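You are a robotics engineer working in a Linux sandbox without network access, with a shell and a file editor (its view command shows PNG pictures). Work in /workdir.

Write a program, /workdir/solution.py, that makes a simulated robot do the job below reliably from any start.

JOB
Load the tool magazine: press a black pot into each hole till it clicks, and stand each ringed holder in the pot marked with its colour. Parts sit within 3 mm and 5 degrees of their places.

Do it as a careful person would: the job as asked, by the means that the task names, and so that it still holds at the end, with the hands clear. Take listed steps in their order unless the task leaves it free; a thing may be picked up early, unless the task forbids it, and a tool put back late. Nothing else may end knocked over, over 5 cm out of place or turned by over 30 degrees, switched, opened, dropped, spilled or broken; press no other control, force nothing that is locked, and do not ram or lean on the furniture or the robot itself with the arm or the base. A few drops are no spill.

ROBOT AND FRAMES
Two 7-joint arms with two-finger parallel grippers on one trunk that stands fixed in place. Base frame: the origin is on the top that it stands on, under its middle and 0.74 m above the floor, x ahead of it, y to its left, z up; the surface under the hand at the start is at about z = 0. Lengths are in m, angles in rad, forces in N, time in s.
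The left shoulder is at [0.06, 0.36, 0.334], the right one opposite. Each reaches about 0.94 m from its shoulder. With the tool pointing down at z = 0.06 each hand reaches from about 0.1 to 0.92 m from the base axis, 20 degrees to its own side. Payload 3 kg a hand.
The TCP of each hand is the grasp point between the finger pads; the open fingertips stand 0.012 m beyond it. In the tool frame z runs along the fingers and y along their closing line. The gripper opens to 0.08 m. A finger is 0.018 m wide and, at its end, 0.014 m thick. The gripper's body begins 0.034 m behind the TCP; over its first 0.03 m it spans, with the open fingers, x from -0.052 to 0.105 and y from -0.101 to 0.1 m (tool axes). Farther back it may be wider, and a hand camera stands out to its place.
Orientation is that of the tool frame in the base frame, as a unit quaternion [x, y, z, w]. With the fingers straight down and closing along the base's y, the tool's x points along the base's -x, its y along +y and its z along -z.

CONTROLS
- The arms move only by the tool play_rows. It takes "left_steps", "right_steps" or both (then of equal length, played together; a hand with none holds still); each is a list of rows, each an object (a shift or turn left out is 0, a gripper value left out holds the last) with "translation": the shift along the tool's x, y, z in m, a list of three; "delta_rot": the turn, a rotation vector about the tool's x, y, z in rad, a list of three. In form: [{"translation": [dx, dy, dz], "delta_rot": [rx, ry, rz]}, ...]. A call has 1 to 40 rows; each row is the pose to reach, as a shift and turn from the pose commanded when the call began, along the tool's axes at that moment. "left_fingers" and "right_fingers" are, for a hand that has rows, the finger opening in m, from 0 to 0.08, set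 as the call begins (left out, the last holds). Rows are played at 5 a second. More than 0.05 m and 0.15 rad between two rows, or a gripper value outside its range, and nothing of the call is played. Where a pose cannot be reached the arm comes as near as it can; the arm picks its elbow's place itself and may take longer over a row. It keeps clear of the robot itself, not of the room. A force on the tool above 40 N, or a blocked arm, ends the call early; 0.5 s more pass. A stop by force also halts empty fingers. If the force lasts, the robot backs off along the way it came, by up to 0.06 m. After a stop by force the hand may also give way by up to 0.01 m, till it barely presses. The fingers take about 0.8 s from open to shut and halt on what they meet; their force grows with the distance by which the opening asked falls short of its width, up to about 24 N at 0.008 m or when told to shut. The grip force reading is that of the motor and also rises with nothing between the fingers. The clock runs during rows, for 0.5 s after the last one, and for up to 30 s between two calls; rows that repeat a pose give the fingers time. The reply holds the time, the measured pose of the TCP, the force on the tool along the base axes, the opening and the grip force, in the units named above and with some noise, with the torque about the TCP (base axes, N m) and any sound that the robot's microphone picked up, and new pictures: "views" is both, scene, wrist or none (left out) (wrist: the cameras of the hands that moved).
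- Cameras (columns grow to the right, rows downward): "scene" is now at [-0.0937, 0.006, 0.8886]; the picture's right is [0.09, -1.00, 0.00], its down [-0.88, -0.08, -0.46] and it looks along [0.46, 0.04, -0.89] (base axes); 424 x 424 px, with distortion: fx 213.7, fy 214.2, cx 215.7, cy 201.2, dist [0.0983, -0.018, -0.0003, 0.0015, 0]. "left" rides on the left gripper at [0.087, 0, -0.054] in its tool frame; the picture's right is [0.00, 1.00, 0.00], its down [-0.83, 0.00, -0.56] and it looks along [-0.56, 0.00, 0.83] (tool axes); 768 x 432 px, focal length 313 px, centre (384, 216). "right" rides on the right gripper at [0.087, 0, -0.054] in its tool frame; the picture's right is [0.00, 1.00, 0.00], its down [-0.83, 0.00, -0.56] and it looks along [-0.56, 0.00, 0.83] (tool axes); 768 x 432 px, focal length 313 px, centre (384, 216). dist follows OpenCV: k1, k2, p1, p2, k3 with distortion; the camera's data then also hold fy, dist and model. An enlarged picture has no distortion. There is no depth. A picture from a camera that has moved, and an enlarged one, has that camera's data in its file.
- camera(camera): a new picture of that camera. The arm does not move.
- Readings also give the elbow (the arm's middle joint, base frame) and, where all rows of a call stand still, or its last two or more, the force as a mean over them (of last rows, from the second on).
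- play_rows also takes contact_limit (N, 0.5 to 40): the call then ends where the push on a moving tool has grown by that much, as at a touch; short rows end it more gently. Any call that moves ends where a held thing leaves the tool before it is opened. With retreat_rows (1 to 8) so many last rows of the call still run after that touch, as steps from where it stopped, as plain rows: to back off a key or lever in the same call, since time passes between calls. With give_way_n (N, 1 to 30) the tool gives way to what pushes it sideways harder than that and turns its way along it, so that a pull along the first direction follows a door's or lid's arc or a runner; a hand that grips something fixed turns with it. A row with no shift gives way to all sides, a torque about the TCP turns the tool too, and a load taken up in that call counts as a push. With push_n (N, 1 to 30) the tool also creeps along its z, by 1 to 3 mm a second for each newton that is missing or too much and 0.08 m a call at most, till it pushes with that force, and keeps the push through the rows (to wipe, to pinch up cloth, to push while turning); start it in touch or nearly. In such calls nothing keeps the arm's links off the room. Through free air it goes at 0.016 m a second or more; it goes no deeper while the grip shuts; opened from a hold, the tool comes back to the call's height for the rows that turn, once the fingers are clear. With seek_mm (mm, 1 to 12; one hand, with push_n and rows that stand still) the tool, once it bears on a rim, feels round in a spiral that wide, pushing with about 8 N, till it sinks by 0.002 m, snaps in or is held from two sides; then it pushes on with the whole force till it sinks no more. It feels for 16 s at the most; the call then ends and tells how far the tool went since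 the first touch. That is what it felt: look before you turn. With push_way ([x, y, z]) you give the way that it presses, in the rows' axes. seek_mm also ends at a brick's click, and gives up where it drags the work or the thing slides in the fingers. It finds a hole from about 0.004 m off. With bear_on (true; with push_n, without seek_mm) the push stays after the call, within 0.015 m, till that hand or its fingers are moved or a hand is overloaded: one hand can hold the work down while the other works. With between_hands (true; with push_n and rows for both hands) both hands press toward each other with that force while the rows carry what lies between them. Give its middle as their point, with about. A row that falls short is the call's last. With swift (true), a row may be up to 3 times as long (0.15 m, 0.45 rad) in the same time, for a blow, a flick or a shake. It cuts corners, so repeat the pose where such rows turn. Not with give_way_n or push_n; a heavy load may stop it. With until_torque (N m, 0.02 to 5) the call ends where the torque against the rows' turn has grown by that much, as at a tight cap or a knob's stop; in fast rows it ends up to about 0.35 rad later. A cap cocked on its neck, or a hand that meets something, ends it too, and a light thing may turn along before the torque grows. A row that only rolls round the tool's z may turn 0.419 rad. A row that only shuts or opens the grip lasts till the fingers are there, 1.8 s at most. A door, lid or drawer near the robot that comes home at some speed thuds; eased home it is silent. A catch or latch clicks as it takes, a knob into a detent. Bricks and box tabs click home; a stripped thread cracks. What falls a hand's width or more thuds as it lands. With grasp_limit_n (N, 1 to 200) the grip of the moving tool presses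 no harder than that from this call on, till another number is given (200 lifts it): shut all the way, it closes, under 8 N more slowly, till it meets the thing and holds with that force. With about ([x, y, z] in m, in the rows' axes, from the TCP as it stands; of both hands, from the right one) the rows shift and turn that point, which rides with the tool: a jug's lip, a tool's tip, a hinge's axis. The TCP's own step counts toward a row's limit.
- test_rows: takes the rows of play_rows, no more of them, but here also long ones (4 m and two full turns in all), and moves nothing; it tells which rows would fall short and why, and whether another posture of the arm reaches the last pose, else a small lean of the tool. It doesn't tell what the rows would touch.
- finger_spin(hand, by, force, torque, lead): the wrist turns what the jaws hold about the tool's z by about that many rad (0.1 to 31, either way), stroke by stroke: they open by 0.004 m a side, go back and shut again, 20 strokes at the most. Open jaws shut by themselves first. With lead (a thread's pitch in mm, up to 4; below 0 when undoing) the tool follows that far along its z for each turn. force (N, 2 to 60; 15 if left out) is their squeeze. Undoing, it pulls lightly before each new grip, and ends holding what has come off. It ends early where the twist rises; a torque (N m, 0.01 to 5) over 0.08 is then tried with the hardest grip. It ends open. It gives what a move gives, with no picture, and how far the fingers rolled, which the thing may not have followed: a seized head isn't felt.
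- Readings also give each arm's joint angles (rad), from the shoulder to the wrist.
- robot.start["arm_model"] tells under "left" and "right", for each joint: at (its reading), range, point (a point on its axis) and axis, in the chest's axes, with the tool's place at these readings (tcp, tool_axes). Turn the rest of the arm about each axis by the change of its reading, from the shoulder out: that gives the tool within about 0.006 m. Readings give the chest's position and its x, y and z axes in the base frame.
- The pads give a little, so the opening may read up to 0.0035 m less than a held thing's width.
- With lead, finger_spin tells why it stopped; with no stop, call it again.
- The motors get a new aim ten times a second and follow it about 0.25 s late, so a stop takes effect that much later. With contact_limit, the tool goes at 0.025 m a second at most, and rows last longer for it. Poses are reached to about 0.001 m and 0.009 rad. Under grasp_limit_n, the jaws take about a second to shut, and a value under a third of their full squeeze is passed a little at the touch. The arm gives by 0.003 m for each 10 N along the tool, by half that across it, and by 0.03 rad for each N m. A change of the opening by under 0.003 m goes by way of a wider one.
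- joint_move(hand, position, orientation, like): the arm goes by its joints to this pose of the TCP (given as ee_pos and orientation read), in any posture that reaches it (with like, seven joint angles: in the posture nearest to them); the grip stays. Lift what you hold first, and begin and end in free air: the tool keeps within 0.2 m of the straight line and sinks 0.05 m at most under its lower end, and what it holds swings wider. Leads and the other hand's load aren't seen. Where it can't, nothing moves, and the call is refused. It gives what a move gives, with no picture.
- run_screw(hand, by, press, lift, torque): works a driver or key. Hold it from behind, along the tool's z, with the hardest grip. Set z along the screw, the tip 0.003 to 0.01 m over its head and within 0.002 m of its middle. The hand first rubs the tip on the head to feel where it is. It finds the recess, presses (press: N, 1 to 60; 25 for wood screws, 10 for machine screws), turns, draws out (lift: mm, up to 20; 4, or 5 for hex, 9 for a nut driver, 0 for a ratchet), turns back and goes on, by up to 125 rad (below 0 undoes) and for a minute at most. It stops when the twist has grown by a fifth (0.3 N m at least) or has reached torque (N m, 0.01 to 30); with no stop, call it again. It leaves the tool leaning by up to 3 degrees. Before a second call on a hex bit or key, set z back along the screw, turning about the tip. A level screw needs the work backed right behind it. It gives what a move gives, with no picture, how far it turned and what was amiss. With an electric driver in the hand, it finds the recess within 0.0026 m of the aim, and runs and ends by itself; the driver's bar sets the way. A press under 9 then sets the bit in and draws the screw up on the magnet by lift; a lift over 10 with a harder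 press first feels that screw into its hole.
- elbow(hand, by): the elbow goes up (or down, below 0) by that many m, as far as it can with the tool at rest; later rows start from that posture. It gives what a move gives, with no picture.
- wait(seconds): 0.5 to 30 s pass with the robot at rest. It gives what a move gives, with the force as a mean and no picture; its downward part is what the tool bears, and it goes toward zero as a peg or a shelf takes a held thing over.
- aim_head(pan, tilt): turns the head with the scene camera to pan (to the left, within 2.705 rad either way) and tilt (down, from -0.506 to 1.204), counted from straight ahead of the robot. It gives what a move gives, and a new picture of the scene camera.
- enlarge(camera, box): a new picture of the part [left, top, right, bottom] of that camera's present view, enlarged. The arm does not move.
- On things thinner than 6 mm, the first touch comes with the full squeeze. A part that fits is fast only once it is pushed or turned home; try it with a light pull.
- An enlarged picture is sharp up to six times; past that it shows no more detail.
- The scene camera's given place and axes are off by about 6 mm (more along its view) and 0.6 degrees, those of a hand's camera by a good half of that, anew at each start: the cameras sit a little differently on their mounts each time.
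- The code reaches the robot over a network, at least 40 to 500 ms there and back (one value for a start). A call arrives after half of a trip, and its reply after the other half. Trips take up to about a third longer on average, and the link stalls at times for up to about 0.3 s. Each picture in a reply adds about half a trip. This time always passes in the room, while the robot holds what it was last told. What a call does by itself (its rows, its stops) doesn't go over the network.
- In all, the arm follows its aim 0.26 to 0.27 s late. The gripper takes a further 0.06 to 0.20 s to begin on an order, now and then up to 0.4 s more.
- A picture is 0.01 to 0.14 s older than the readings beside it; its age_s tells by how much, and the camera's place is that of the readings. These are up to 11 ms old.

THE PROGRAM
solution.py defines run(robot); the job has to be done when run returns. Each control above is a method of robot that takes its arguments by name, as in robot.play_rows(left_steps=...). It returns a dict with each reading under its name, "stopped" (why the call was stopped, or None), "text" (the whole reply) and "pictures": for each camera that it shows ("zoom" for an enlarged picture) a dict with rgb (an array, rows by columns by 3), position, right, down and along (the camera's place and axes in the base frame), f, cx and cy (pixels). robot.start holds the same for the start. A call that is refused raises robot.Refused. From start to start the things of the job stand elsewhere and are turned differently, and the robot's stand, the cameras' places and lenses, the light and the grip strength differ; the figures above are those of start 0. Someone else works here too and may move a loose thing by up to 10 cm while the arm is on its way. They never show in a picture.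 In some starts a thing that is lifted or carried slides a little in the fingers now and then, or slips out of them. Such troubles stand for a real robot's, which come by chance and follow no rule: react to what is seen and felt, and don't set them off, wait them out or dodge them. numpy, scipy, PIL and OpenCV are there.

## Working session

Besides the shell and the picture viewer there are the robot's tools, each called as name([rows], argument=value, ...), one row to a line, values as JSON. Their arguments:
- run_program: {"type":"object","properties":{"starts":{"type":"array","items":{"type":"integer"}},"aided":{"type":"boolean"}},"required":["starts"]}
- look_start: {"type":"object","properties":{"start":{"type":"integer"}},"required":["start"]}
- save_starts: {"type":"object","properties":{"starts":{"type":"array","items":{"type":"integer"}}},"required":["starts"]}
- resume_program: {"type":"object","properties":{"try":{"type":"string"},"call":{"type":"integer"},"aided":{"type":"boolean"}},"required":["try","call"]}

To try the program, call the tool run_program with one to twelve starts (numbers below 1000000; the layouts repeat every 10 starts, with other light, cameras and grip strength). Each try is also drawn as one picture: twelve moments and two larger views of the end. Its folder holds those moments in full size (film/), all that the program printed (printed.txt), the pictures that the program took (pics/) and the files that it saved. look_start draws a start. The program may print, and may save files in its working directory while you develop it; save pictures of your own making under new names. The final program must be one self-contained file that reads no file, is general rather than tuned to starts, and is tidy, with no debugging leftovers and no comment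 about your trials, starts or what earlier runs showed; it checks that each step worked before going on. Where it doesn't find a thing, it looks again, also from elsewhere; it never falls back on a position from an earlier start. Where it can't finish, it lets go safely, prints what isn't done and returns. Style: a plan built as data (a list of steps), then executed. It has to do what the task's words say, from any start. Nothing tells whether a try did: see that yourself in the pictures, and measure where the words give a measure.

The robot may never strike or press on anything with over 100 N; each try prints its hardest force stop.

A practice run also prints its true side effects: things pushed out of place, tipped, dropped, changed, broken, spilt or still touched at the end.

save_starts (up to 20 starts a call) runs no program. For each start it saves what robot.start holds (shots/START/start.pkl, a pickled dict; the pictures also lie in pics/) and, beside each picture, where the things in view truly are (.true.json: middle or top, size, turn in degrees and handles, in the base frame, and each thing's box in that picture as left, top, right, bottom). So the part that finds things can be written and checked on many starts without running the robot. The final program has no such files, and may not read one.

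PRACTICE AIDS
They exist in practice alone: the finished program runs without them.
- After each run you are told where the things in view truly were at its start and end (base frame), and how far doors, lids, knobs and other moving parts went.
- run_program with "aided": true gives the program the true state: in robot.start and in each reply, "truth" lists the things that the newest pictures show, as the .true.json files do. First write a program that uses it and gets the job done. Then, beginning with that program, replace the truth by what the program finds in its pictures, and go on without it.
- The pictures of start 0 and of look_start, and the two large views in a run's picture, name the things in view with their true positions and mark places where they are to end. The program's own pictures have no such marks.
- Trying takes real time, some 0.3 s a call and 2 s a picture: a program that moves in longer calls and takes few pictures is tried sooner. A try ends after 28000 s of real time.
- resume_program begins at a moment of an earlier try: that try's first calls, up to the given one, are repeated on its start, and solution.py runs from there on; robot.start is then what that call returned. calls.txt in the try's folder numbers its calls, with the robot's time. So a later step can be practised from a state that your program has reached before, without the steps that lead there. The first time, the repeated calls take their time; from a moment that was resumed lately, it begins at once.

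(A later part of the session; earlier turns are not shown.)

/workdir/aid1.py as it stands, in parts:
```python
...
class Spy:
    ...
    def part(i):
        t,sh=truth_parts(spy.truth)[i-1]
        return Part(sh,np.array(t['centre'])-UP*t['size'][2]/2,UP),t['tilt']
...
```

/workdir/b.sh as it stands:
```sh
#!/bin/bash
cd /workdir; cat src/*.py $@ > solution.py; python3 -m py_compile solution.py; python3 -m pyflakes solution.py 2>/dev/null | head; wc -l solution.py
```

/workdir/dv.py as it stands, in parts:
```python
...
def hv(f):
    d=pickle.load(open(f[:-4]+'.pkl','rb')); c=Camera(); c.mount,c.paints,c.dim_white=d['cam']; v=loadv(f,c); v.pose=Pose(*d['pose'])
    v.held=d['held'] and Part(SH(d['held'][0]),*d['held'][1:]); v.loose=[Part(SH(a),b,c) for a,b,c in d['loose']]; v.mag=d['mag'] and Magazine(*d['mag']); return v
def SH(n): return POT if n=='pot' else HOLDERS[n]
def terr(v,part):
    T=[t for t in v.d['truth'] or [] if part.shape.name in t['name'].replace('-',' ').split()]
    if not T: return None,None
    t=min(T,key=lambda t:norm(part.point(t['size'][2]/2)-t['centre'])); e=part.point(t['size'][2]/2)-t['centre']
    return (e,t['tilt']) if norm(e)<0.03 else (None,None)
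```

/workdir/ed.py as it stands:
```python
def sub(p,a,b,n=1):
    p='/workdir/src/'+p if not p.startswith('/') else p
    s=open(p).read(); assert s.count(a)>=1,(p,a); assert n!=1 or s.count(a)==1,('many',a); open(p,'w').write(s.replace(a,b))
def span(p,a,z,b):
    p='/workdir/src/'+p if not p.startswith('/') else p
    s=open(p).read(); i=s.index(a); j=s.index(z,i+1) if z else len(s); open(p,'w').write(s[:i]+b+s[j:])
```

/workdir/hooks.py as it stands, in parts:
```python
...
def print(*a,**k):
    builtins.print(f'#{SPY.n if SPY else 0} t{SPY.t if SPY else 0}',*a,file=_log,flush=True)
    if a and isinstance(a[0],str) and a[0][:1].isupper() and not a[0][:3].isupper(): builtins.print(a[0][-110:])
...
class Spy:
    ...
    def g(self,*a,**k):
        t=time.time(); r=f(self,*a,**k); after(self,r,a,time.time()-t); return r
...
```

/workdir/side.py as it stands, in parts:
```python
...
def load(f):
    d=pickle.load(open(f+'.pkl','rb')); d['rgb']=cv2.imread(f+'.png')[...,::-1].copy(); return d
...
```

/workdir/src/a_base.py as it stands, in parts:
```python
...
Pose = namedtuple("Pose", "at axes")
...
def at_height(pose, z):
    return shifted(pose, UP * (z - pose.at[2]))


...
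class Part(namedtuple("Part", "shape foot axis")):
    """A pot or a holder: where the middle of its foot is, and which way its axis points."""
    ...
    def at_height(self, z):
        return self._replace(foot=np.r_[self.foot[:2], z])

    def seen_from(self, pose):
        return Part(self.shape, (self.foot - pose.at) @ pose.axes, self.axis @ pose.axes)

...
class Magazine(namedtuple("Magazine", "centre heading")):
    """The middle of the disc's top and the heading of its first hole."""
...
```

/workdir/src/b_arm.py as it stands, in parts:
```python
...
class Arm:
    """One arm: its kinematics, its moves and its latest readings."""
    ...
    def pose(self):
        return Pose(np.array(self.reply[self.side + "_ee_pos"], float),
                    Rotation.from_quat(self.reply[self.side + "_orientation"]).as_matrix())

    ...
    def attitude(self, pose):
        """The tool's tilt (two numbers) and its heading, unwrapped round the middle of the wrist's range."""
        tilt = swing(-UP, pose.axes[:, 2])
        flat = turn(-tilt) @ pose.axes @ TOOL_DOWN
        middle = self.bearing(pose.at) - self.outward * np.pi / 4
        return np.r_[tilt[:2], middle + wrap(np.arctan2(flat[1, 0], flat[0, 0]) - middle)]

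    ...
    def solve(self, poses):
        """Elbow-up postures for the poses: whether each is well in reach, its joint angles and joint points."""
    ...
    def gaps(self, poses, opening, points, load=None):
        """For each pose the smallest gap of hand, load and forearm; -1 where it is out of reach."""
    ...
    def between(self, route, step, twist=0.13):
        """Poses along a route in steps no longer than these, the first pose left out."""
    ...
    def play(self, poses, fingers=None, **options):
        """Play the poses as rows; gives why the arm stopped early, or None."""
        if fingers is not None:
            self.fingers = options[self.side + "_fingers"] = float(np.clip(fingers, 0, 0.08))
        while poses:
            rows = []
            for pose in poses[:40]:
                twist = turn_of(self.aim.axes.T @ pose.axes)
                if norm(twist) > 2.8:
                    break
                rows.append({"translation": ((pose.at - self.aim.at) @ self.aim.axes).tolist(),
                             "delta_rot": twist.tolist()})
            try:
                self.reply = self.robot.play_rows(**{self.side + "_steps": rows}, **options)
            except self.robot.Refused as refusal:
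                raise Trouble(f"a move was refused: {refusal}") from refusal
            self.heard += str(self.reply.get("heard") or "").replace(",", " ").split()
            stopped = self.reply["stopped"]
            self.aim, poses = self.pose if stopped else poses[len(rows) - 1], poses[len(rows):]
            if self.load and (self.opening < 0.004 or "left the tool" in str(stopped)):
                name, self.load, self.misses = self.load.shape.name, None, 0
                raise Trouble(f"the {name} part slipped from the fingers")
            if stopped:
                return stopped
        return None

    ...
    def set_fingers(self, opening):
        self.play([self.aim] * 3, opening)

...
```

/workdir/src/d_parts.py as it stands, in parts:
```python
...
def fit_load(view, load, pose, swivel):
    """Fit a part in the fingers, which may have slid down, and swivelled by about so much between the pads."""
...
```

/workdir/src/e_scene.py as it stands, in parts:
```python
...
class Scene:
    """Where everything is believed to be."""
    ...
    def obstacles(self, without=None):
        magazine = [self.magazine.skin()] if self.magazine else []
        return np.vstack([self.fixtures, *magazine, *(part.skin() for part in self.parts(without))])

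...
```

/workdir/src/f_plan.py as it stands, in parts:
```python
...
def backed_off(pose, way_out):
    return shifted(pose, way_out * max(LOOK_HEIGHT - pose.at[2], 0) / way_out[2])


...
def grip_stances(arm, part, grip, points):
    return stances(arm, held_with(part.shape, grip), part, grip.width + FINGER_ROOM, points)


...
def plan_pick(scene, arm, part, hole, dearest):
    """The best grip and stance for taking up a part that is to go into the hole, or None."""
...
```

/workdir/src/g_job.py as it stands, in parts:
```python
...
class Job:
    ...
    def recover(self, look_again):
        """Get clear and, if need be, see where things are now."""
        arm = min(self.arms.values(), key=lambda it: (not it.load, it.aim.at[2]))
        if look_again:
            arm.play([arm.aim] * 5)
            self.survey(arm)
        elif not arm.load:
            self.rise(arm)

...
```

```bash
cd /workdir; python3 - <<'E'
from ed import *
sub('b_arm.py','''            if self.load and (self.opening < 0.004 or "left the tool" in str(stopped)):
''','''            if self.load and "left the tool" in str(stopped):
                self.set_fingers(0.0)
            if self.load and self.opening < 0.004:
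''')
sub('g_job.py','''            arm.play([arm.aim] * 5)
''','''            arm.set_fingers(arm.fingers)
''')
E
cat > t6.py <<'E'
from dv import *
run=sys.argv[1]; g=None
for f in sorted(glob.glob(f'runs/{run}/0*.png')):
    d=pickle.load(open(f[:-4]+'.pkl','rb'))
    if not d['held']: g=None; continue
    v=hv(f); g=Part(v.held.shape,*d['gripped']) if d.get('gripped') else (g or v.held)
    if v.pose.at[2]>0.25: continue
    out=''
    for sw in (0.003,0.1):
        t=time.time(); s=fit_load(v,g,v.pose,sw); e,tl=terr(v,s.part); l=s.part.seen_from(v.pose)
        out+=f" | {(l.foot*1000).round(1)} {s.sureness:.2f} e {e is not None and (e*1000).round(1)} {np.degrees(s.part.tilt):.0f}/{tl}"
    print(v.name,g.shape.name[:3],out)
E
python3 t6.py 010_start2
```

```text
0044 pot  | [ 0.3 -0.3 30.3] 0.75 e [ 1.6 -1.3  0.6] 0/0 | [ 0.8 -0.2 30.1] 0.72 e [ 1.8 -1.4  0.8] 1/0
0046 pot  | [ 0.3 -0.3 30.4] 0.71 e [ 1.6 -0.8  1.4] 0/0 | [ 0.9 -0.3 30.1] 0.78 e [ 1.9 -1.   1.7] 1/0
0062 pot  | [-0.1 -0.2 31.2] 0.80 e [ 1.1 -0.8  0.9] 0/0 | [ 0.4 -0.1 31. ] 0.79 e [ 1.3 -1.   1.1] 1/0
0064 pot  | [-0.1 -0.2 32.4] 0.73 e [ 1.9 -0.5  1.5] 0/0 | [ 0.3 -0.3 32.3] 0.72 e [ 2.1 -0.6  1.6] 1/0
0080 pot  | [-0.3 -0.3 31.4] 0.75 e False 0/None | [ 0.2 -0.2 31.1] 0.74 e False 1/None
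0082 pot  | [-0.3 -0.1 31. ] 0.70 e False 0/None | [ 0.3 -0.1 30.7] 0.70 e False 1/None
0099 pot  | [ 0.3  0.2 31. ] 0.63 e [ 2.7 -0.3  1.4] 0/0 | [ 0.8  0.3 30.7] 0.72 e [ 3.  -0.3  1.7] 1/0
0101 pot  | [ 0.3  0.7 31.2] 0.52 e [ 2.2 -0.1  2.1] 0/0 | [ 1.   1.  30.8] 0.56 e [ 2.6 -0.3  2.5] 1/0
0117 pot  | [ 0.   0.5 30.5] 0.86 e False 0/None | [ 0.3  0.5 30.4] 0.83 e False 1/None
0119 pot  | [ 0.   0.5 30.3] 0.80 e False 0/None | [ 0.4  0.5 30.1] 0.79 e False 1/None
0135 pot  | [-0.2  1.  31.9] 0.75 e [1.3 0.  1.2] 0/0 | [ 0.3  1.  31.7] 0.73 e [1.5 0.1 1.4] 1/0
0137 pot  | [-0.2  1.2 31.2] 0.63 e [2.3 0.3 0.9] 0/0 | [ 0.4  1.2 30.8] 0.69 e [2.5 0.6 1.3] 1/0
0153 pot  | [ 0.2  0.2 31.4] 0.88 e [ 1.3 -0.5  0.7] 0/0 | [ 0.6  0.3 31.2] 0.91 e [ 1.5 -0.5  0.9] 1/0
0155 pot  | [ 0.2  0.2 30.8] 0.59 e [ 1.5 -0.3  1.5] 0/0 | [ 0.9  0.3 30.4] 0.58 e [ 1.8 -0.5  1.9] 1/0
0171 pot  | [-0.   0.1 29.9] 0.88 e [ 1.2 -0.5  1.5] 0/0 | [ 0.3  0.1 29.8] 0.79 e [ 1.4 -0.5  1.6] 1/0
0173 pot  | [-0.   0.4 29.8] 0.65 e [ 1.3 -0.8  1.5] 0/0 | [ 0.5  0.2 29.6] 0.66 e [ 1.7 -0.6  1.7] 1/0
0189 pot  | [ 0.7  0.7 30.7] 0.90 e False 0/None | [ 1.1  0.8 30.5] 0.85 e False 1/None
0191 pot  | [ 0.7  0.7 30.2] 0.77 e False 0/None | [ 1.   0.7 30.1] 0.78 e False 1/None
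0211 red  | [ 0.4 -0.5 82.7] 0.53 e [ 0.4 -1.3 -0.9] 0/1 | [ 0.7 -0.4 83.5] 0.55 e [ 0.3 -1.2 -1.7] 0/1
0213 red  | [ 0.3 -0.4 82. ] 0.65 e [ 1.  -0.3 -1. ] 1/0 | [-2.3 -0.4 82.9] 0.64 e [ 1.7 -0.4 -1.9] 2/0
0228 tea  | [-0.1 -1.1 81.6] 0.65 e [-0.1 -1.5 -0.1] 0/1 | [ 1.2 -1.  81. ] 0.70 e [-0.4 -1.2  0.5] 1/1
0230 tea  | [-0.1 -0.5 81.6] 0.72 e [ 0.2 -1.5  0.6] 1/0 | [-2.6 -0.5 82.8] 0.75 e [ 0.6 -2.  -0.6] 2/0
0245 yel  | [-27.6   0.3  29.8] 0.72 e [ 0.4 -0.5 -0.4] 0/0 | [-28.1   0.   29.7] 0.69 e [ 0.4 -0.5 -0.6] 1/0
0247 yel  | [-26.9   0.2  29.1] 0.71 e [ 0.8 -0.2  0.1] 0/0 | [-29.5  -0.5  27.8] 0.71 e [ 0.8 -0.8 -1.1] 3/0
0262 pur  | [-0.2 -0.7 96.5] 0.74 e [ 0.9 -0.3 -1.4] 0/0 | [ 0.8 -0.6 95.6] 0.75 e [ 1.  -0.6 -0.5] 1/0
0264 pur  | [-0.2 -0.2 95.8] 0.74 e [ 0.6 -1.1 -0.6] 1/1 | [-2.3 -0.3 97. ] 0.69 e [ 0.6 -0.5 -1.8] 2/1
0279 gre  | [-27.4  -0.7  29.5] 0.75 e [-0.3 -1.   0.9] 1/0 | [-28.2  -1.   30. ] 0.64 e [-0.2 -1.  -0. ] 1/0
0281 gre  | [-31.4  -0.9  31.8] 0.62 e [-0.7 -1.4  1.3] 0/1 | [-33.5  -0.9  31.3] 0.73 e [-0.5 -1.2  0. ] 2/1
0296 gre  | [-36.   -1.   35.8] 0.69 e [ 0.1 -1.5  1.2] 1/1 | [-35.5  -1.   33.3] 0.78 e [ 0.3 -1.4  3.3] 2/1
0299 gre  | [-36.2  -1.1  36.1] 0.69 e [-0.9 -1.2  0. ] 2/2 | [-37.4  -0.9  35.7] 0.72 e [-0.8 -0.8 -0.6] 1/2
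0315 ora  | [-27.9  -0.3  29.3] 0.69 e [-0.4 -0.5  0. ] 0/0 | [-28.   -0.2  29.4] 0.72 e [-0.4 -0.6 -0.1] 0/0
0317 ora  | [-27.7   0.   29.5] 0.69 e [ 0.  -0.6 -0.3] 1/0 | [-28.3  -0.1  29.2] 0.66 e [ 0.1 -0.4 -0.6] 1/0
0332 blu  | [ 0.8 -0.3 83.8] 0.67 e [-0.2 -1.  -0.3] 0/1 | [ 1.4 -0.2 83.5] 0.66 e [-0.2 -0.8  0. ] 0/1
0334 blu  | [ 0.9 -0.5 86. ] 0.64 e [-0.8 -1.7 -1.3] 1/1 | [ 3.3 -0.5 84.6] 0.68 e [-0.9 -1.   0.1] 2/1
0349 pin  | [ 0.4 -0.2 68.7] 0.60 e [-0.2 -1.6  0.5] 0/1 | [ 2.6  0.1 68. ] 0.68 e [-0.2 -1.1  1.2] 2/1
0351 pin  | [ 0.4 -0.5 69.2] 0.59 e [-0.8 -1.   0.4] 13/13 | [-2.  -0.5 70.7] 0.69 e [-0.6 -1.4 -1.2] 11/13
0366 pin  | [ 0.4 -0.9 69. ] 0.53 e [ 1.5 -0.9 -0.4] 14/14 | [ 1.4 -0.9 68.6] 0.54 e [ 1.3 -0.8  0. ] 14/14
0370 pin  | [ 0.6 -1.3 68.4] 0.51 e [ 1.  -0.9 -0.4] 11/11 | [15.8  0.  63.9] 0.51 e [-2.1  0.3  3.5] 24/11
0386 pin  | [ 0.5 -1.1 68.8] 0.57 e [ 0.9 -1.1  0.1] 11/14 | [-2.8 -1.  70. ] 0.63 e [ 1.6 -1.  -1.3] 9/14
0401 pin  | [ 0.9 -0.  66.7] 0.59 e [-0.8 -0.4  1.1] 11/11 | [-4.9 -0.7 67.8] 0.58 e [ 0.3 -1.  -0.5] 7/11
0413 pin  | [ 0.3 -0.5 67.6] 0.57 e [ 0.1 -1.3  0.4] 3/3 | [ 0.7 -0.5 67.5] 0.56 e [ 0.  -1.3  0.5] 3/3
0429 whi  | [-31.6  -0.3  26. ] 0.82 e [ 0.6 -0.7 -0.8] 0/0 | [-31.3  -0.3  25.9] 0.83 e [ 0.7 -0.7 -0.5] 0/0
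0431 whi  | [-31.6   0.   26.3] 0.86 e [ 0.5 -0.2 -1.4] 0/0 | [-31.    0.2  25.8] 0.84 e [ 0.5 -0.4 -0.7] 0/0
0446 whi  | [-0.4 -0.8 68. ] 0.57 e [ 0.5 -1.   0.4] 0/1 | [ 2.1 -0.4 66.8] 0.73 e [-0.1 -1.4  1.5] 2/1
0448 whi  | [-0.4 -0.2 75.2] 0.59 e [ 0.3 -0.5 -2.4] 0/0 | [ 2.4 -0.2 70.6] 0.72 e [ 0.  -1.2  2.2] 2/0
0464 whi  | [-0.4 -0.4 73.8] 0.63 e [-0.5 -0.9  1.7] 1/3 | [-0.3 -0.4 73.6] 0.64 e [-0.5 -0.9  1.9] 1/3
0509 whi  | [-31.9  -0.7  23. ] 0.46 e [-0.9 -0.   0.3] 91/90 | [-31.8  -0.7  23.2] 0.48 e [-1.   0.   0.2] 91/90
0511 whi  | [-32.4  -0.8  21.3] 0.74 e [-0.1 -0.5 -0.3] 0/1 | [-33.1  -0.6  22.1] 0.79 e [-0.1 -0.6 -1.3] 1/1
0526 whi  | [-0.2  0.2 67.5] 0.63 e [-0.9 -1.3  0.5] 0/0 | [ 1.9  0.1 66.6] 0.73 e [-0.7 -0.9  1.4] 1/0
0528 whi  | [-0.2  0.1 70.6] 0.66 e [-1.1 -1.1 -2.6] 0/0 | [ 2.5  0.  66.5] 0.76 e [-0.7 -0.7  1.5] 2/0
```

```bash
cd /workdir; ./b.sh hooks.py
```

```text
1683 solution.py
```

run_program(starts=[0,1,2,3,6], aided=true)

```text
start 0: the program ran to its end; ended at 731 s after 491 calls; force stops 0; side effects: none; picture: runs/011_start0/film.png
truly, at the start (base frame, m): tool magazine middle [0.431, 0.031, 0.025], turned 92.0 degrees; red-ringed holder middle [0.344, 0.319, 0.057], turned 37.0 degrees; teal-ringed holder middle [0.357, 0.49, 0.057], turned -139.0 degrees; yellow-ringed holder middle [0.658, 0.415, 0.053], turned 133.0 degrees; purple-ringed holder middle [0.629, 0.496, 0.064], turned 95.0 degrees; green-ringed holder middle [0.634, 0.25, 0.058], turned 92.0 degrees; orange-ringed holder middle [0.354, 0.218, 0.056], turned 102.0 degrees; blue-ringed holder middle [0.563, 0.32, 0.064], turned 90.0 degrees; pink-ringed holder middle [0.624, 0.329, 0.053], turned -95.0 degrees; white-ringed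 holder middle [0.203, 0.351, 0.05], turned 16.0 degrees; magazine pot middle [0.628, -0.317, 0.013], turned 88.0 degrees; magazine pot middle [0.563, -0.24, 0.018], turned 90.0 degrees; magazine pot middle [0.425, -0.421, 0.013], turned -29.0 degrees; magazine pot middle [0.328, -0.164, 0.013], turned 170.0 degrees; magazine pot middle [0.495, -0.24, 0.018], turned 90.0 degrees; magazine pot middle [0.495, -0.172, 0.018], turned 90.0 degrees
truly, at the end (base frame, m): tool magazine middle [0.431, 0.031, 0.025], turned 92.0 degrees; red-ringed holder middle [0.536, 0.034, 0.091], turned 36.0 degrees; teal-ringed holder middle [0.509, 0.101, 0.091], turned -140.0 degrees; yellow-ringed holder middle [0.445, 0.135, 0.087], turned 113.0 degrees; purple-ringed holder middle [0.375, 0.12, 0.098], turned 101.0 degrees; green-ringed holder middle [0.331, 0.064, 0.092], turned 41.0 degrees; orange-ringed holder middle [0.334, -0.008, 0.09], turned 101.0 degrees; blue-ringed holder middle [0.382, -0.062, 0.092], turned 90.0 degrees; pink-ringed holder middle [0.453, -0.071, 0.085], turned -96.0 degrees; white-ringed holder middle [0.514, 0.555, 0.02], turned 67.0 degrees; magazine pot middle [0.453, -0.072, 0.041], turned 87.0 degrees; magazine pot middle [0.333, -0.008, 0.041], turned 101.0 degrees; magazine pot middle [0.514, -0.034, 0.041], turned -9.0 degrees; magazine pot middle [0.446, 0.135, 0.041], turned 171.0 degrees; magazine pot middle [0.331, 0.064, 0.041], turned 90.0 degrees; magazine pot middle [0.536, 0.035, 0.041], turned 90.0 degrees
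Trying again: press a pot into the orange hole till it clicks (the pot part slipped from the fingers).
Trying again: stand the purple-ringed holder in its pot (the purple part slipped from the fingers).
Trying again: stand the white-ringed holder in its pot (the white part slipped from the fingers).
Trying again: stand the white-ringed holder in its pot (there is no clear way for the left arm).
Trying again: stand the white-ringed holder in its pot (there is no clear way for the left arm).
Trying again: stand the white-ringed holder in its pot (there is no clear way for the left arm).
Trying again: stand the white-ringed holder in its pot (there is no clear way for the left arm).
Trying again: stand the white-ringed holder in its pot (there is no clear way for the left arm).
Trying again: stand the white-ringed holder in its pot (there is no clear way for the left arm).
Trying again: stand the white-ringed holder in its pot (there is no clear way for the left arm).
Trying again: stand the white-ringed holder in its pot (there is no clear way for the left arm).
Not done: stand the white-ringed holder in its pot.

start 1: the program ran to its end; ended at 743 s after 457 calls; force stops 0; side effects: none; picture: runs/011_start1/film.png
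truly, at the start (base frame, m): tool magazine middle [0.505, 0.09, 0.025], turned 90.0 degrees; red-ringed holder middle [0.68, 0.368, 0.057], turned 138.0 degrees; teal-ringed holder middle [0.694, 0.036, 0.057], turned 155.0 degrees; yellow-ringed holder middle [0.477, 0.37, 0.059], turned 90.0 degrees; purple-ringed holder middle [0.418, 0.288, 0.064], turned 12.0 degrees; green-ringed holder middle [0.39, 0.366, 0.058], turned 111.0 degrees; orange-ringed holder middle [0.477, 0.438, 0.062], turned 90.0 degrees; blue-ringed holder middle [0.373, 0.435, 0.058], turned 109.0 degrees; pink-ringed holder middle [0.688, 0.222, 0.051], turned -130.0 degrees; white-ringed holder middle [0.639, 0.551, 0.05], turned 165.0 degrees; magazine pot middle [0.688, -0.223, 0.013], turned -152.0 degrees; magazine pot middle [0.715, -0.11, 0.013], turned -151.0 degrees; magazine pot middle [0.613, -0.122, 0.018], turned 90.0 degrees; magazine pot middle [0.624, -0.384, 0.013], turned 50.0 degrees; magazine pot middle [0.329, -0.261, 0.013], turned -107.0 degrees; magazine pot middle [0.495, -0.384, 0.013], turned -170.0 degrees
truly, at the end (base frame, m): tool magazine middle [0.505, 0.09, 0.025], turned 90.0 degrees; red-ringed holder middle [0.609, 0.09, 0.091], turned 138.0 degrees; teal-ringed holder middle [0.585, 0.158, 0.091], turned 145.0 degrees; yellow-ringed holder middle [0.523, 0.194, 0.087], turned 90.0 degrees; purple-ringed holder middle [0.452, 0.181, 0.098], turned 12.0 degrees; green-ringed holder middle [0.407, 0.126, 0.092], turned 121.0 degrees; orange-ringed holder middle [0.406, 0.054, 0.09], turned 90.0 degrees; blue-ringed holder middle [0.453, -0.001, 0.092], turned 89.0 degrees; pink-ringed holder middle [0.523, -0.013, 0.085], turned -130.0 degrees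; white-ringed holder middle [0.586, 0.023, 0.084], turned 166.0 degrees; magazine pot middle [0.523, -0.013, 0.041], turned -151.0 degrees; magazine pot middle [0.585, 0.158, 0.041], turned 158.0 degrees; magazine pot middle [0.61, 0.09, 0.041], turned 91.0 degrees; magazine pot middle [0.585, 0.023, 0.041], turned 51.0 degrees; magazine pot middle [0.406, 0.054, 0.041], turned -107.0 degrees; magazine pot middle [0.452, -0.001, 0.041], turned -173.0 degrees
The magazine is loaded.

start 2: the program ran to its end; ended at 768 s after 466 calls; force stops 0; side effects: none; picture: runs/011_start2/film.png
truly, at the start (base frame, m): tool magazine middle [0.495, 0.094, 0.025], turned 88.0 degrees; red-ringed holder middle [0.623, 0.557, 0.057], turned 175.0 degrees; teal-ringed holder middle [0.692, 0.287, 0.057], turned -36.0 degrees; yellow-ringed holder middle [0.338, 0.412, 0.053], turned 140.0 degrees; purple-ringed holder middle [0.556, 0.524, 0.064], turned -25.0 degrees; green-ringed holder middle [0.684, 0.206, 0.058], turned 11.0 degrees; orange-ringed holder middle [0.477, 0.438, 0.062], turned 90.0 degrees; blue-ringed holder middle [0.697, 0.415, 0.058], turned -22.0 degrees; pink-ringed holder middle [0.448, 0.529, 0.051], turned -176.0 degrees; white-ringed holder middle [0.361, 0.34, 0.05], turned 42.0 degrees; magazine pot middle [0.613, -0.258, 0.018], turned 90.0 degrees; magazine pot middle [0.687, -0.149, 0.013], turned -67.0 degrees; magazine pot middle [0.613, -0.122, 0.018], turned 90.0 degrees; magazine pot middle [0.545, -0.258, 0.018], turned 90.0 degrees; magazine pot middle [0.391, -0.125, 0.013], turned -170.0 degrees; magazine pot middle [0.545, -0.122, 0.018], turned 90.0 degrees
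truly, at the end (base frame, m): tool magazine middle [0.495, 0.094, 0.025], turned 88.0 degrees; red-ringed holder middle [0.6, 0.09, 0.091], turned 174.0 degrees; teal-ringed holder middle [0.578, 0.159, 0.091], turned -36.0 degrees; yellow-ringed holder middle [0.517, 0.196, 0.087], turned 140.0 degrees; purple-ringed holder middle [0.446, 0.187, 0.098], turned -25.0 degrees; green-ringed holder middle [0.397, 0.134, 0.092], turned -77.0 degrees; orange-ringed holder middle [0.395, 0.062, 0.09], turned 91.0 degrees; blue-ringed holder middle [0.439, 0.005, 0.092], turned -22.0 degrees; pink-ringed holder middle [0.509, -0.01, 0.085], turned -176.0 degrees; white-ringed holder middle [0.572, 0.023, 0.084], turned 35.0 degrees; magazine pot middle [0.439, 0.005, 0.041], turned 90.0 degrees; magazine pot middle [0.395, 0.062, 0.041], turned -66.0 degrees; magazine pot middle [0.6, 0.09, 0.041], turned 82.0 degrees; magazine pot middle [0.509, -0.01, 0.041], turned 81.0 degrees; magazine pot middle [0.446, 0.187, 0.041], turned -170.0 degrees; magazine pot middle [0.578, 0.158, 0.041], turned 90.0 degrees
Trying again: stand the white-ringed holder in its pot (the white part slipped from the fingers).
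The magazine is loaded.

start 3: the program ran to its end; ended at 727 s after 471 calls; force stops 0; side effects: none; picture: runs/011_start3/film.png
truly, at the start (base frame, m): tool magazine middle [0.505, 0.09, 0.025], turned 90.0 degrees; red-ringed holder middle [0.601, 0.585, 0.02], turned 177.0 degrees; teal-ringed holder middle [0.683, 0.213, 0.057], turned -95.0 degrees; yellow-ringed holder middle [0.286, 0.358, 0.053], turned 76.0 degrees; purple-ringed holder middle [0.693, 0.462, 0.064], turned -147.0 degrees; green-ringed holder middle [0.695, 0.141, 0.058], turned 178.0 degrees; orange-ringed holder middle [0.477, 0.438, 0.062], turned 90.0 degrees; blue-ringed holder middle [0.69, 0.387, 0.058], turned -30.0 degrees; pink-ringed holder middle [0.372, 0.267, 0.051], turned 90.0 degrees; white-ringed holder middle [0.347, 0.497, 0.05], turned 177.0 degrees; magazine pot middle [0.509, -0.36, 0.013], turned 97.0 degrees; magazine pot middle [0.613, -0.19, 0.018], turned 90.0 degrees; magazine pot middle [0.698, -0.064, 0.013], turned -119.0 degrees; magazine pot middle [0.545, -0.258, 0.018], turned 90.0 degrees; magazine pot middle [0.372, -0.126, 0.013], turned -84.0 degrees; magazine pot middle [0.649, -0.345, 0.013], turned -165.0 degrees
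truly, at the end (base frame, m): tool magazine middle [0.505, 0.09, 0.025], turned 90.0 degrees; red-ringed holder middle [0.61, 0.09, 0.091], turned 130.0 degrees; teal-ringed holder middle [0.585, 0.158, 0.091], turned -95.0 degrees; yellow-ringed holder middle [0.523, 0.193, 0.087], turned 170.0 degrees; purple-ringed holder middle [0.452, 0.181, 0.098], turned -147.0 degrees; green-ringed holder middle [0.406, 0.126, 0.092], turned 48.0 degrees; orange-ringed holder middle [0.406, 0.054, 0.09], turned 90.0 degrees; blue-ringed holder middle [0.452, -0.001, 0.092], turned -30.0 degrees; pink-ringed holder middle [0.523, -0.013, 0.085], turned 96.0 degrees; white-ringed holder middle [0.585, 0.022, 0.084], turned 178.0 degrees; magazine pot middle [0.523, -0.014, 0.041], turned 97.0 degrees; magazine pot middle [0.406, 0.054, 0.041], turned 94.0 degrees; magazine pot middle [0.61, 0.09, 0.041], turned -118.0 degrees; magazine pot middle [0.452, -0.001, 0.041], turned 90.0 degrees; magazine pot middle [0.523, 0.193, 0.041], turned -84.0 degrees; magazine pot middle [0.585, 0.022, 0.041], turned -165.0 degrees
Trying again: press a pot into the orange hole till it clicks (the pot part slipped from the fingers).
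Trying again: stand the yellow-ringed holder in its pot (the yellow part slipped from the fingers).
The magazine is loaded.

start 6: the program ran to its end; ended at 660 s after 447 calls; force stops 0; side effects: none; picture: runs/011_start6/film.png
truly, at the start (base frame, m): tool magazine middle [0.495, 0.08, 0.025], turned 90.0 degrees; red-ringed holder middle [0.284, 0.365, 0.057], turned -7.0 degrees; teal-ringed holder middle [0.613, 0.302, 0.063], turned 90.0 degrees; yellow-ringed holder middle [0.351, 0.381, 0.019], turned -105.0 degrees; purple-ringed holder middle [0.691, 0.286, 0.064], turned -61.0 degrees; green-ringed holder middle [0.6, 0.503, 0.058], turned -138.0 degrees; orange-ringed holder middle [0.362, 0.339, 0.056], turned -26.0 degrees; blue-ringed holder middle [0.519, 0.525, 0.058], turned -28.0 degrees; pink-ringed holder middle [0.682, 0.145, 0.051], turned -174.0 degrees; white-ringed holder middle [0.687, 0.493, 0.05], turned -106.0 degrees; magazine pot middle [0.686, -0.163, 0.013], turned 69.0 degrees; magazine pot middle [0.613, -0.19, 0.018], turned 90.0 degrees; magazine pot middle [0.691, -0.018, 0.013], turned 90.0 degrees; magazine pot middle [0.709, -0.302, 0.013], turned 93.0 degrees; magazine pot middle [0.381, -0.25, 0.013], turned 151.0 degrees; magazine pot middle [0.545, -0.122, 0.018], turned 90.0 degrees
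truly, at the end (base frame, m): tool magazine middle [0.494, 0.08, 0.025], turned 90.0 degrees; red-ringed holder middle [0.6, 0.08, 0.091], turned -7.0 degrees; teal-ringed holder middle [0.574, 0.147, 0.091], turned 101.0 degrees; yellow-ringed holder middle [0.512, 0.184, 0.087], turned 60.0 degrees; purple-ringed holder middle [0.441, 0.171, 0.098], turned -61.0 degrees; green-ringed holder middle [0.395, 0.116, 0.092], turned -118.0 degrees; orange-ringed holder middle [0.396, 0.043, 0.09], turned -16.0 degrees; blue-ringed holder middle [0.442, -0.012, 0.092], turned -28.0 degrees; pink-ringed holder middle [0.513, -0.024, 0.085], turned 167.0 degrees; white-ringed holder middle [0.575, 0.012, 0.084], turned -106.0 degrees; magazine pot middle [0.442, 0.171, 0.041], turned 69.0 degrees; magazine pot middle [0.442, -0.011, 0.041], turned 100.0 degrees; magazine pot middle [0.599, 0.08, 0.041], turned 91.0 degrees; magazine pot middle [0.513, -0.023, 0.041], turned 93.0 degrees; magazine pot middle [0.396, 0.115, 0.041], turned 151.0 degrees; magazine pot middle [0.575, 0.148, 0.041], turned 90.0 degrees
Putting off: stand the yellow-ringed holder in its pot (there is no room for the hand).
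Putting off: stand the yellow-ringed holder in its pot (there is no room for the hand).
Putting off: stand the yellow-ringed holder in its pot (there is no room for the hand).
The magazine is loaded.
```

```bash
cd /workdir; cat > lg.sh <<'E'
#!/bin/bash
for r in "$@"; do echo "== $r"; grep -E "SLID|MOVED|Trying|Putting|Once|Stopping|UPDATE|ELBOW|thud|pop|40 N|passed" runs/$r/log.txt | cut -c1-200 | sed 's/-ringed holder//g; s/ in its pot//; s/till it clicks//' | head -${N:-30}; echo "seeks $(grep -c seek runs/$r/log.txt)"; done
E
chmod +x lg.sh; N=24 ./lg.sh 011_start{0,1,2,3,6}
```

```text
== 011_start0
#34 t57.6 UPDATE missing [] 8 views 6.4s [('pink', [0.613, 0.33, 0.001], 12)]
#129 t190.7 Trying again: press a pot into the orange hole  (the pot part slipped from the fingers).
#139 t203.6 UPDATE missing [] 4 views 0.5s [('pink', [0.613, 0.33, 0.001], 12)]
#275 t399.3 Trying again: stand the purple (the purple part slipped from the fingers).
#285 t412.6 UPDATE missing [] 4 views 0.5s [('pink', [0.613, 0.329, 0.002], 12)]
#400 t589.1 Trying again: stand the white (the white part slipped from the fingers).
#401 t590.0 MOVED white [0.477, 0.457, 0.019] [0.507, 0.537, 0.02] 90 tcp [0.405 0.47  0.141]
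#402 t591.2 MOVED white [0.507, 0.537, 0.02] [0.514, 0.555, 0.02] 90 tcp [0.404 0.469 0.199]
#410 t602.3 UPDATE missing [] 4 views 3.6s [('white', [0.468, 0.574, 0.021], 91)]
#410 t602.3 Trying again: stand the white (there is no clear way for the left arm).
#419 t620.3 UPDATE missing [] 4 views 0.1s [('white', [0.468, 0.574, 0.021], 91)]
#419 t620.3 Trying again: stand the white (there is no clear way for the left arm).
#428 t633.2 UPDATE missing [] 4 views 0.1s [('white', [0.468, 0.574, 0.021], 91)]
#428 t633.2 Trying again: stand the white (there is no clear way for the left arm).
#437 t646.3 UPDATE missing [] 4 views 0.1s [('white', [0.468, 0.574, 0.021], 91)]
#437 t646.3 Trying again: stand the white (there is no clear way for the left arm).
#446 t659.1 UPDATE missing [] 4 views 0.1s [('white', [0.468, 0.574, 0.021], 91)]
#446 t659.1 Trying again: stand the white (there is no clear way for the left arm).
#455 t670.1 UPDATE missing [] 4 views 0.1s [('white', [0.468, 0.574, 0.021], 91)]
#455 t670.1 Trying again: stand the white (there is no clear way for the left arm).
#464 t684.5 UPDATE missing [] 4 views 0.1s [('white', [0.468, 0.574, 0.021], 91)]
#464 t684.5 Trying again: stand the white (there is no clear way for the left arm).
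#473 t698.0 UPDATE missing [] 4 views 0.1s [('white', [0.468, 0.574, 0.021], 90)]
#473 t698.0 Trying again: stand the white (there is no clear way for the left arm).
seeks 1
== 011_start1
#34 t64.7 UPDATE missing [] 8 views 7.4s []
seeks 2
== 011_start2
#34 t65.8 UPDATE missing [] 8 views 7.0s []
#370 t594.0 SLID orange [-2. -1.  2.] [0.395, 0.062, 0.121] tilt 1 op 0.0393 tcp [0.396 0.058 0.107]
#426 t689.4 SLID white [-52.  27.   7.] [0.387, 0.292, 0.05] tilt 0 op 0.0001 tcp [0.409 0.26  0.083]
#427 t690.7 Trying again: stand the white (the white part slipped from the fingers).
#437 t708.4 UPDATE missing [] 4 views 0.4s []
seeks 3
== 011_start3
#34 t59.9 UPDATE missing [] 8 views 8.7s [('red', [0.598, 0.528, 0.02], 90)]
#156 t231.0 Trying again: press a pot into the orange hole  (the pot part slipped from the fingers).
#166 t247.2 UPDATE missing [] 4 views 0.5s [('red', [0.598, 0.528, 0.02], 90)]
#253 t383.4    ELBOW [0.0877, 0.0526, 0.441] [0.2069, 0.169, 0.5528] model [0.247 0.216 0.56 ] q [1.037, 0.595, -0.417, 2.072, -1.515, 0.773, -0.581] moved [-0.1  0.3  0. ] None 2.2
#262 t396.1     pop stopped in row 8 (left hand): the force on the tool changed   F [-0.7, -0.5, -3.3] tcp [0.6049 0.0889 0.0813]
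#297 t446.0 SLID yellow [-131.  110.   17.] [0.396, 0.412, 0.02] tilt 90 op 0.0 tcp [0.463 0.296 0.113]
#298 t447.2 Trying again: stand the yellow (the yellow part slipped from the fingers).
#308 t460.8 UPDATE missing [] 4 views 1.8s [('yellow', [0.37, 0.367, 0.022], 92)]
#329 t501.4    ELBOW [0.284, 0.2584, 0.5495] [0.2738, 0.3398, 0.5804] model [0.263 0.393 0.588] q [0.291, 0.478, -0.501, 1.833, 0.286, 0.902, 0.874] moved [-0.3  0.5 -0.9] None 1.6
#415 t635.3 SLID pink [-1.  0.  4.] [0.525, -0.013, 0.116] tilt 0 op 0.0139 tcp [ 0.525 -0.012  0.139]
seeks 1
== 011_start6
#34 t61.8 UPDATE missing [] 8 views 7.3s [('yellow', [0.403, 0.386, 0.023], 95)]
#288 t416.1 Putting off: stand the yellow (there is no room for the hand).
#307 t439.2 Putting off: stand the yellow (there is no room for the hand).
#329 t473.3 Putting off: stand the yellow (there is no room for the hand).
#377 t545.9    ELBOW [0.2857, 0.5041, 0.5226] [0.2937, 0.4371, 0.5477] model [0.296 0.359 0.56 ] q [2.655, -0.616, -2.632, 2.166, 0.902, 1.201, 0.546] moved [ 0.2 -0.1 -0.2] None 1.2
#395 t575.5    ELBOW [0.0522, 0.1334, 0.5693] [0.1315, 0.212, 0.6172] model [0.172 0.252 0.621] q [1.44, 0.307, -0.66, 2.272, 0.314, 0.648, 1.772] moved [0.1 0.  0.2] None 1.5
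seeks 2
```

```bash
cd /workdir; cat > lr.sh <<'E'
#!/bin/bash
awk -v a=$2 -v b=$3 '{n=substr($1,2)+0; if(n>=a&&n<=b)print}' runs/$1/log.txt | sed 's/-ringed holder//g; s/ in its pot//; s/till it clicks//; s/stopped in row//; s/(left hand)://; s/(right hand)://; s/the force on the tool//; s/  */ /g' | cut -c1-190
E
chmod +x lr.sh; ./lr.sh 011_start3 236 272; ./lr.sh 011_start3 294 299; echo; ./lr.sh 011_start0 122 130;  ./lr.sh 011_start0 386 411; grep -h "pop" runs/00*/printed.txt | cut -c1-200 | head
```

```text
#236 t350.0 snap 13 change F [-0.2, 0.1, -1.0] tcp [0.5866 0.0227 0.0614]
#239 t353.2 measure [0.586 0.0219 0.03 ] [0.82, 0.81] err [ 1. -0.1 2. ] tilt 0.0/0
#239 t353.2 CHOOSE red 0 left [0.598 0.528 0.02 ] tilt 90 lean 62 h 0.037 head -1.63 cost 0.7 0.5s
#242 t363.4 measure [0.5968 0.5274 0.0199] [0.59, 0.59] err [-0.8 -0.7 -0.3] tilt 90.3/90
#244 t365.2 measure [0.5964 0.5273 0.0199] [0.64, 0.67] err [-0.7 -0.8 -0.3] tilt 90.2/90
#246 t368.3 measure [0.5968 0.5285 0.0206] [0.65, 0.6] err [-0.5 0.4 1.1] tilt 89.6/90
#250 t373.0 load [-32.3 -1. 21.8] [ 0.885 0.006 -0.466] 0.0 op 0.0392 err [-1. 1.1 0.6] tilt 89.7/90
#253 t383.4 ELBOW [0.0877, 0.0526, 0.441] [0.2069, 0.169, 0.5528] model [0.247 0.216 0.56 ] q [1.037, 0.595, -0.417, 2.072, -1.515, 0.773, -0.581] moved [-0.1 0.3 0. ] None 2.2
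#254 t383.4 load [-32.2 0.1 21.7] [ 0.882 0.003 -0.471] 0.49 op 0.0392 err [-0.7 -1.1 1.7] tilt 0.4/1
#257 t388.3 lined 0 [0.61 0.09 0.034] tcp [0.6069 0.088 0.0726] off [-0.4 -0.1 33.7] q [ 1.04 0.59 -0.42 2.08 -1.51 0.77 -0.59]
#258 t390.2 None 6 changed F [-0.2, -0.5, -2.7] tcp [0.6068 0.0888 0.0928]
#260 t392.6 None 3 changed F [0.3, 0.1, -3.0] tcp [0.6091 0.0873 0.0944]
#262 t396.1 pop 8 changed F [-0.7, -0.5, -3.3] tcp [0.6049 0.0889 0.0813]
#263 t397.7 snap F [0.0, -1.2, 1.5] tcp [0.6053 0.088 0.0746]
#266 t401.9 measure [0.6097 0.0902 0.0332] [0.82, 0.83] err [-0.3 0.2 -0.8] tilt 0.0/0
#266 t401.9 CHOOSE teal 1 left [0.684 0.213 0.001] tilt 0 lean 0 h 0.078 head -2.09 cost 0.0 0.6s
#268 t406.0 measure [0.6821 0.2125 0. ] [0.86, 0.88] err [-0.9 -0.5 0. ] tilt 0.0/0
#270 t407.3 measure [0.6821 0.2122 0. ] [0.88, 0.85] err [-0.9 -0.8 0. ] tilt 0.0/0
#272 t410.3 measure [0.6823 0.2126 0.0003] [0.88, 0.85] err [-0.7 -0.4 0.3] tilt 0.0/0
#296 t443.2 load [-27. -0.4 29.4] [ 0.742 0.005 -0.67 ] 0.47 op 0.0393 err [ 0. -0.6 0.9] tilt 0.2/0
#297 t446.0 SLID yellow [-131. 110. 17.] [0.396, 0.412, 0.02] tilt 90 op 0.0 tcp [0.463 0.296 0.113]
#297 t446.0 None 10 the held thing left the tool; F [-0.1, -2.0, 0.0] tcp [0.4634 0.2956 0.1133]
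#298 t447.2 Trying again: stand the yellow (the yellow part slipped from the fingers).

#123 t181.2 measure [ 0.5626 -0.2414 0.0061] [0.86, 0.79] err [-0.4 -1.4 1.1] tilt 0.0/0
#125 t184.1 measure [ 0.5626 -0.2414 0.0057] [0.84, 0.75] err [-0.4 -1.4 0.7] tilt 0.0/0
#128 t189.5 None 6 the held thing left the tool; F [-0.2, -0.4, 0.1] tcp [ 0.5623 -0.241 0.1031]
#129 t190.7 Trying again: press a pot into the orange hole (the pot part slipped from the fingers).
#386 t569.5 load [-29.9 0.2 26.4] [ 0.808 -0.002 -0.59 ] 0.57 op 0.0394 err [-0.3 -0.7 -0.6] tilt 0.5/0
#387 t570.5 lined None [0.404 0.468 0. ] tcp [0.4054 0.4715 0.0397] off [ 0.6 -0.1 33.8] q [-0.66 0.43 0.1 2.32 0.51 1.25 0.28]
#388 t573.8 None 14 changed F [-1.1, -0.3, -2.0] tcp [0.4054 0.4715 0.0388]
#391 t577.1 measure [0.4042 0.4684 0.0003] [0.62, 0.68] err [-0.8 -0.6 0.3] tilt 0.0/0
#391 t577.1 CHOOSE white 8 left [0.404 0.468 0. ] tilt 0 lean 0 h 0.064 head 1.22 cost 0.0 0.9s
#393 t580.3 measure [0.4043 0.4692 0. ] [0.8, 0.82] err [-0.7 0.2 0. ] tilt 0.0/0
#395 t581.6 measure [0.4044 0.4695 0. ] [0.79, 0.74] err [-0.6 0.5 0. ] tilt 0.0/0
#397 t584.6 measure [0.4044 0.4694 0. ] [0.75, 0.62] err [-0.6 0.4 0. ] tilt 0.0/0
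#400 t589.1 Trying again: stand the white (the white part slipped from the fingers).
#401 t590.0 MOVED white [0.477, 0.457, 0.019] [0.507, 0.537, 0.02] 90 tcp [0.405 0.47 0.141]
#401 t590.0 None 2 the held thing left the tool; F [0.1, -0.3, -0.2] tcp [0.4048 0.4695 0.1407]
#402 t591.2 MOVED white [0.507, 0.537, 0.02] [0.514, 0.555, 0.02] 90 tcp [0.404 0.469 0.199]
#410 t602.3 UPDATE missing [] 4 views 3.6s [('white', [0.468, 0.574, 0.021], 91)]
#410 t602.3 CHOOSE white 8 left [0.468 0.574 0.021] tilt 91 lean 62 h 0.037 head -3.49 cost 3.8 1.1s
#410 t602.3 Trying again: stand the white (there is no clear way for the left arm).
     ['heard: pop', 'stops so far: 2, the hardest at 40 N', 'stopped in row 3 (right hand): the force on the tool passed its limit at 40 N (the readings are from after the stop); the commanded pose is
r [0.6011 0.0891 0.063 ] e [-0.5  0.4  0.3] F [0.2, 1.3, 0.3] op 0.0474 pop 
```

```bash
cd /workdir; cat >> dv.py <<'E'
class FakeRobot:
    def __init__(s,n=0): s.start=pickle.load(open(f'/workdir/shots/{n}/start.pkl','rb'))
def lscene(f):
    m,b,bare,edge,fx,loose,loaded=pickle.load(open(f,'rb')); S=Scene(); S.magazine=Magazine(*m); S.board=b and Pose(*b); S.bare,S.edge,S.fixtures=bare,edge,fx
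    S.loose=[Part(SH(a),b,c) for a,b,c in loose]; S.loaded={(SH(a),b) for a,b in loaded}; return S
E
cat > t7.py <<'E'
from dv import *
S=lscene('runs/011_start0/scene0410.pk'); arm=Arm(FakeRobot(),'left'); arm.aim=hv('runs/011_start0/0410.png').pose
part=S.loose[0]; grip,st=plan_pick(S,arm,part,8,10)
goal=backed_off(st.pose,st.way_out); print(arm.attitude(arm.aim),arm.attitude(goal),goal.at,arm.limits.T)
P=arm.between([arm.aim,goal],0.03,0.2); ok,q,_=arm.solve(P)
for p,o,j in zip(P,ok,q): print(p.at.round(2),arm.attitude(p).round(2),o,j.round(2))
pts=S.obstacles(without=part)
for g in part.shape.grips: print(round(np.degrees(g.lean)),g.height,[(round(s.heading,1),round(s.cost,1)) for s in grip_stances(arm,part,g,pts)])
E
python3 t7.py | sed 's/np.float64//g' | cut -c1-170
```

```text
[ 0.0020292   0.59861436 -0.        ] [ 0.30287255  0.42390171 -3.49317788] [0.58589688 0.4999834  0.2       ] [[-2.86234 -1.72788 -2.86234  0.10472 -2.86234 -0.57596 -3.
 [ 2.86234  1.72788  2.86234  3.03687  2.86234  3.12414  2.07694]]
[0.48 0.25 0.3 ] [ 0.02  0.59 -0.17] True [0.2  0.06 0.   2.03 0.1  1.63 0.01]
[0.49 0.26 0.3 ] [ 0.03  0.58 -0.35] True [ 0.18  0.07  0.    2.03  0.07  1.62 -0.18]
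[0.49 0.28 0.29] [ 0.05  0.57 -0.52] True [ 0.17  0.08  0.    2.03  0.05  1.6  -0.37]
[0.5  0.29 0.29] [ 0.06  0.56 -0.7 ] True [ 0.15  0.09  0.    2.03  0.02  1.58 -0.56]
[0.5  0.3  0.28] [ 0.08  0.55 -0.87] True [ 0.13  0.1   0.    2.03 -0.01  1.57 -0.74]
[0.51 0.32 0.28] [ 0.09  0.55 -1.05] True [ 0.11  0.12  0.    2.03 -0.03  1.55 -0.93]
[0.52 0.33 0.27] [ 0.11  0.54 -1.22] True [ 0.09  0.13  0.    2.03 -0.06  1.53 -1.11]
[0.52 0.34 0.27] [ 0.12  0.53 -1.4 ] True [ 0.07  0.14  0.    2.02 -0.08  1.51 -1.3 ]
[0.53 0.36 0.26] [ 0.14  0.52 -1.57] True [ 0.05  0.16  0.    2.02 -0.11  1.49 -1.48]
[0.53 0.37 0.25] [ 0.15  0.51 -1.75] True [ 0.03  0.17  0.    2.01 -0.13  1.48 -1.67]
[0.54 0.38 0.25] [ 0.17  0.5  -1.92] True [ 0.02  0.19  0.    2.01 -0.15  1.46 -1.85]
[0.54 0.4  0.24] [ 0.18  0.49 -2.1 ] True [-0.    0.21  0.    2.   -0.18  1.44 -2.03]
[0.55 0.41 0.24] [ 0.2   0.49 -2.27] True [-0.02  0.22  0.    1.99 -0.2   1.42 -2.21]
[0.55 0.42 0.23] [ 0.21  0.48 -2.45] True [-0.04  0.24  0.    1.98 -0.23  1.4  -2.39]
[0.56 0.43 0.23] [ 0.23  0.47 -2.62] True [-0.06  0.26  0.    1.97 -0.25  1.38 -2.57]
[0.56 0.45 0.22] [ 0.24  0.46 -2.79] True [-0.07  0.28  0.    1.96 -0.27  1.36 -2.75]
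[0.57 0.46 0.22] [ 0.26  0.45 -2.97] True [-0.09  0.3   0.    1.95 -0.3   1.34 -2.93]
[0.58 0.47 0.21] [ 0.27  0.44 -3.14] True [-0.11  0.32  0.    1.94 -0.32  1.32 -3.1 ]
[0.58 0.49 0.21] [ 0.29  0.43 -3.32] True [-0.13  0.34  0.    1.93 -0.34  1.3  -3.28]
[0.59 0.5  0.2 ] [ 0.3   0.42 -3.49] True [-0.14  0.36  0.    1.91 -0.37  1.28 -3.46]
0 0.064 []
54 0.037 []
48 0.037 []
62 0.037 [((-3.5), (3.8))]
70 0.037 [((-3.5), (3.6))]
80 0.037 []
90 0.037 []
105 0.037 [((2.8), (3.1)), ((2.8), (0.7))]
120 0.037 [((2.8), (0.8))]
-90 0.037 [((-0.4), (0.3)), ((-0.4), (2.5)), ((-0.4), (2.7))]
70 0.009 []
90 0.009 []
115 0.009 [((2.8), (4.2)), ((2.8), (0.6))]
-90 0.009 [((-0.4), (0.2)), ((-0.4), (1.9)), ((-0.4), (2.0))]
70 0.062 [((-3.5), (2.6))]
90 0.062 [((-3.5), (3.7))]
115 0.062 []
-90 0.062 [((-0.4), (0.3)), ((-0.4), (1.9)), ((-0.4), (1.9))]
```

```bash
cd /workdir; cat > t7.py <<'E'
from dv import *
S=lscene('runs/011_start0/scene0410.pk'); arm=Arm(FakeRobot(),'left'); arm.aim=hv('runs/011_start0/0410.png').pose
part=S.loose[0]; grip,st=plan_pick(S,arm,part,8,10)
goal=backed_off(st.pose,st.way_out); print(arm.limits[6])
R=[arm.aim,at_height(goal,arm.aim.at[2]),goal]
P=arm.between(R,0.015,0.1); ok,q,_=arm.solve(P); print(arm.gaps(P,0.08,S.obstacles()).round(3)[-14:],q[-14:,6].round(2))
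E
python3 t7.py
```

```text
[-3.64774  2.07694]
[ 0.03  0.03  0.03  0.03  0.03 -1.    0.03  0.03  0.03  0.03  0.03  0.03  0.03  0.03] [-3.06 -3.16 -3.25 -3.34 -3.44 -3.53 -3.52 -3.51 -3.51 -3.5  -3.49 -3.48 -3.47 -3.46]
```

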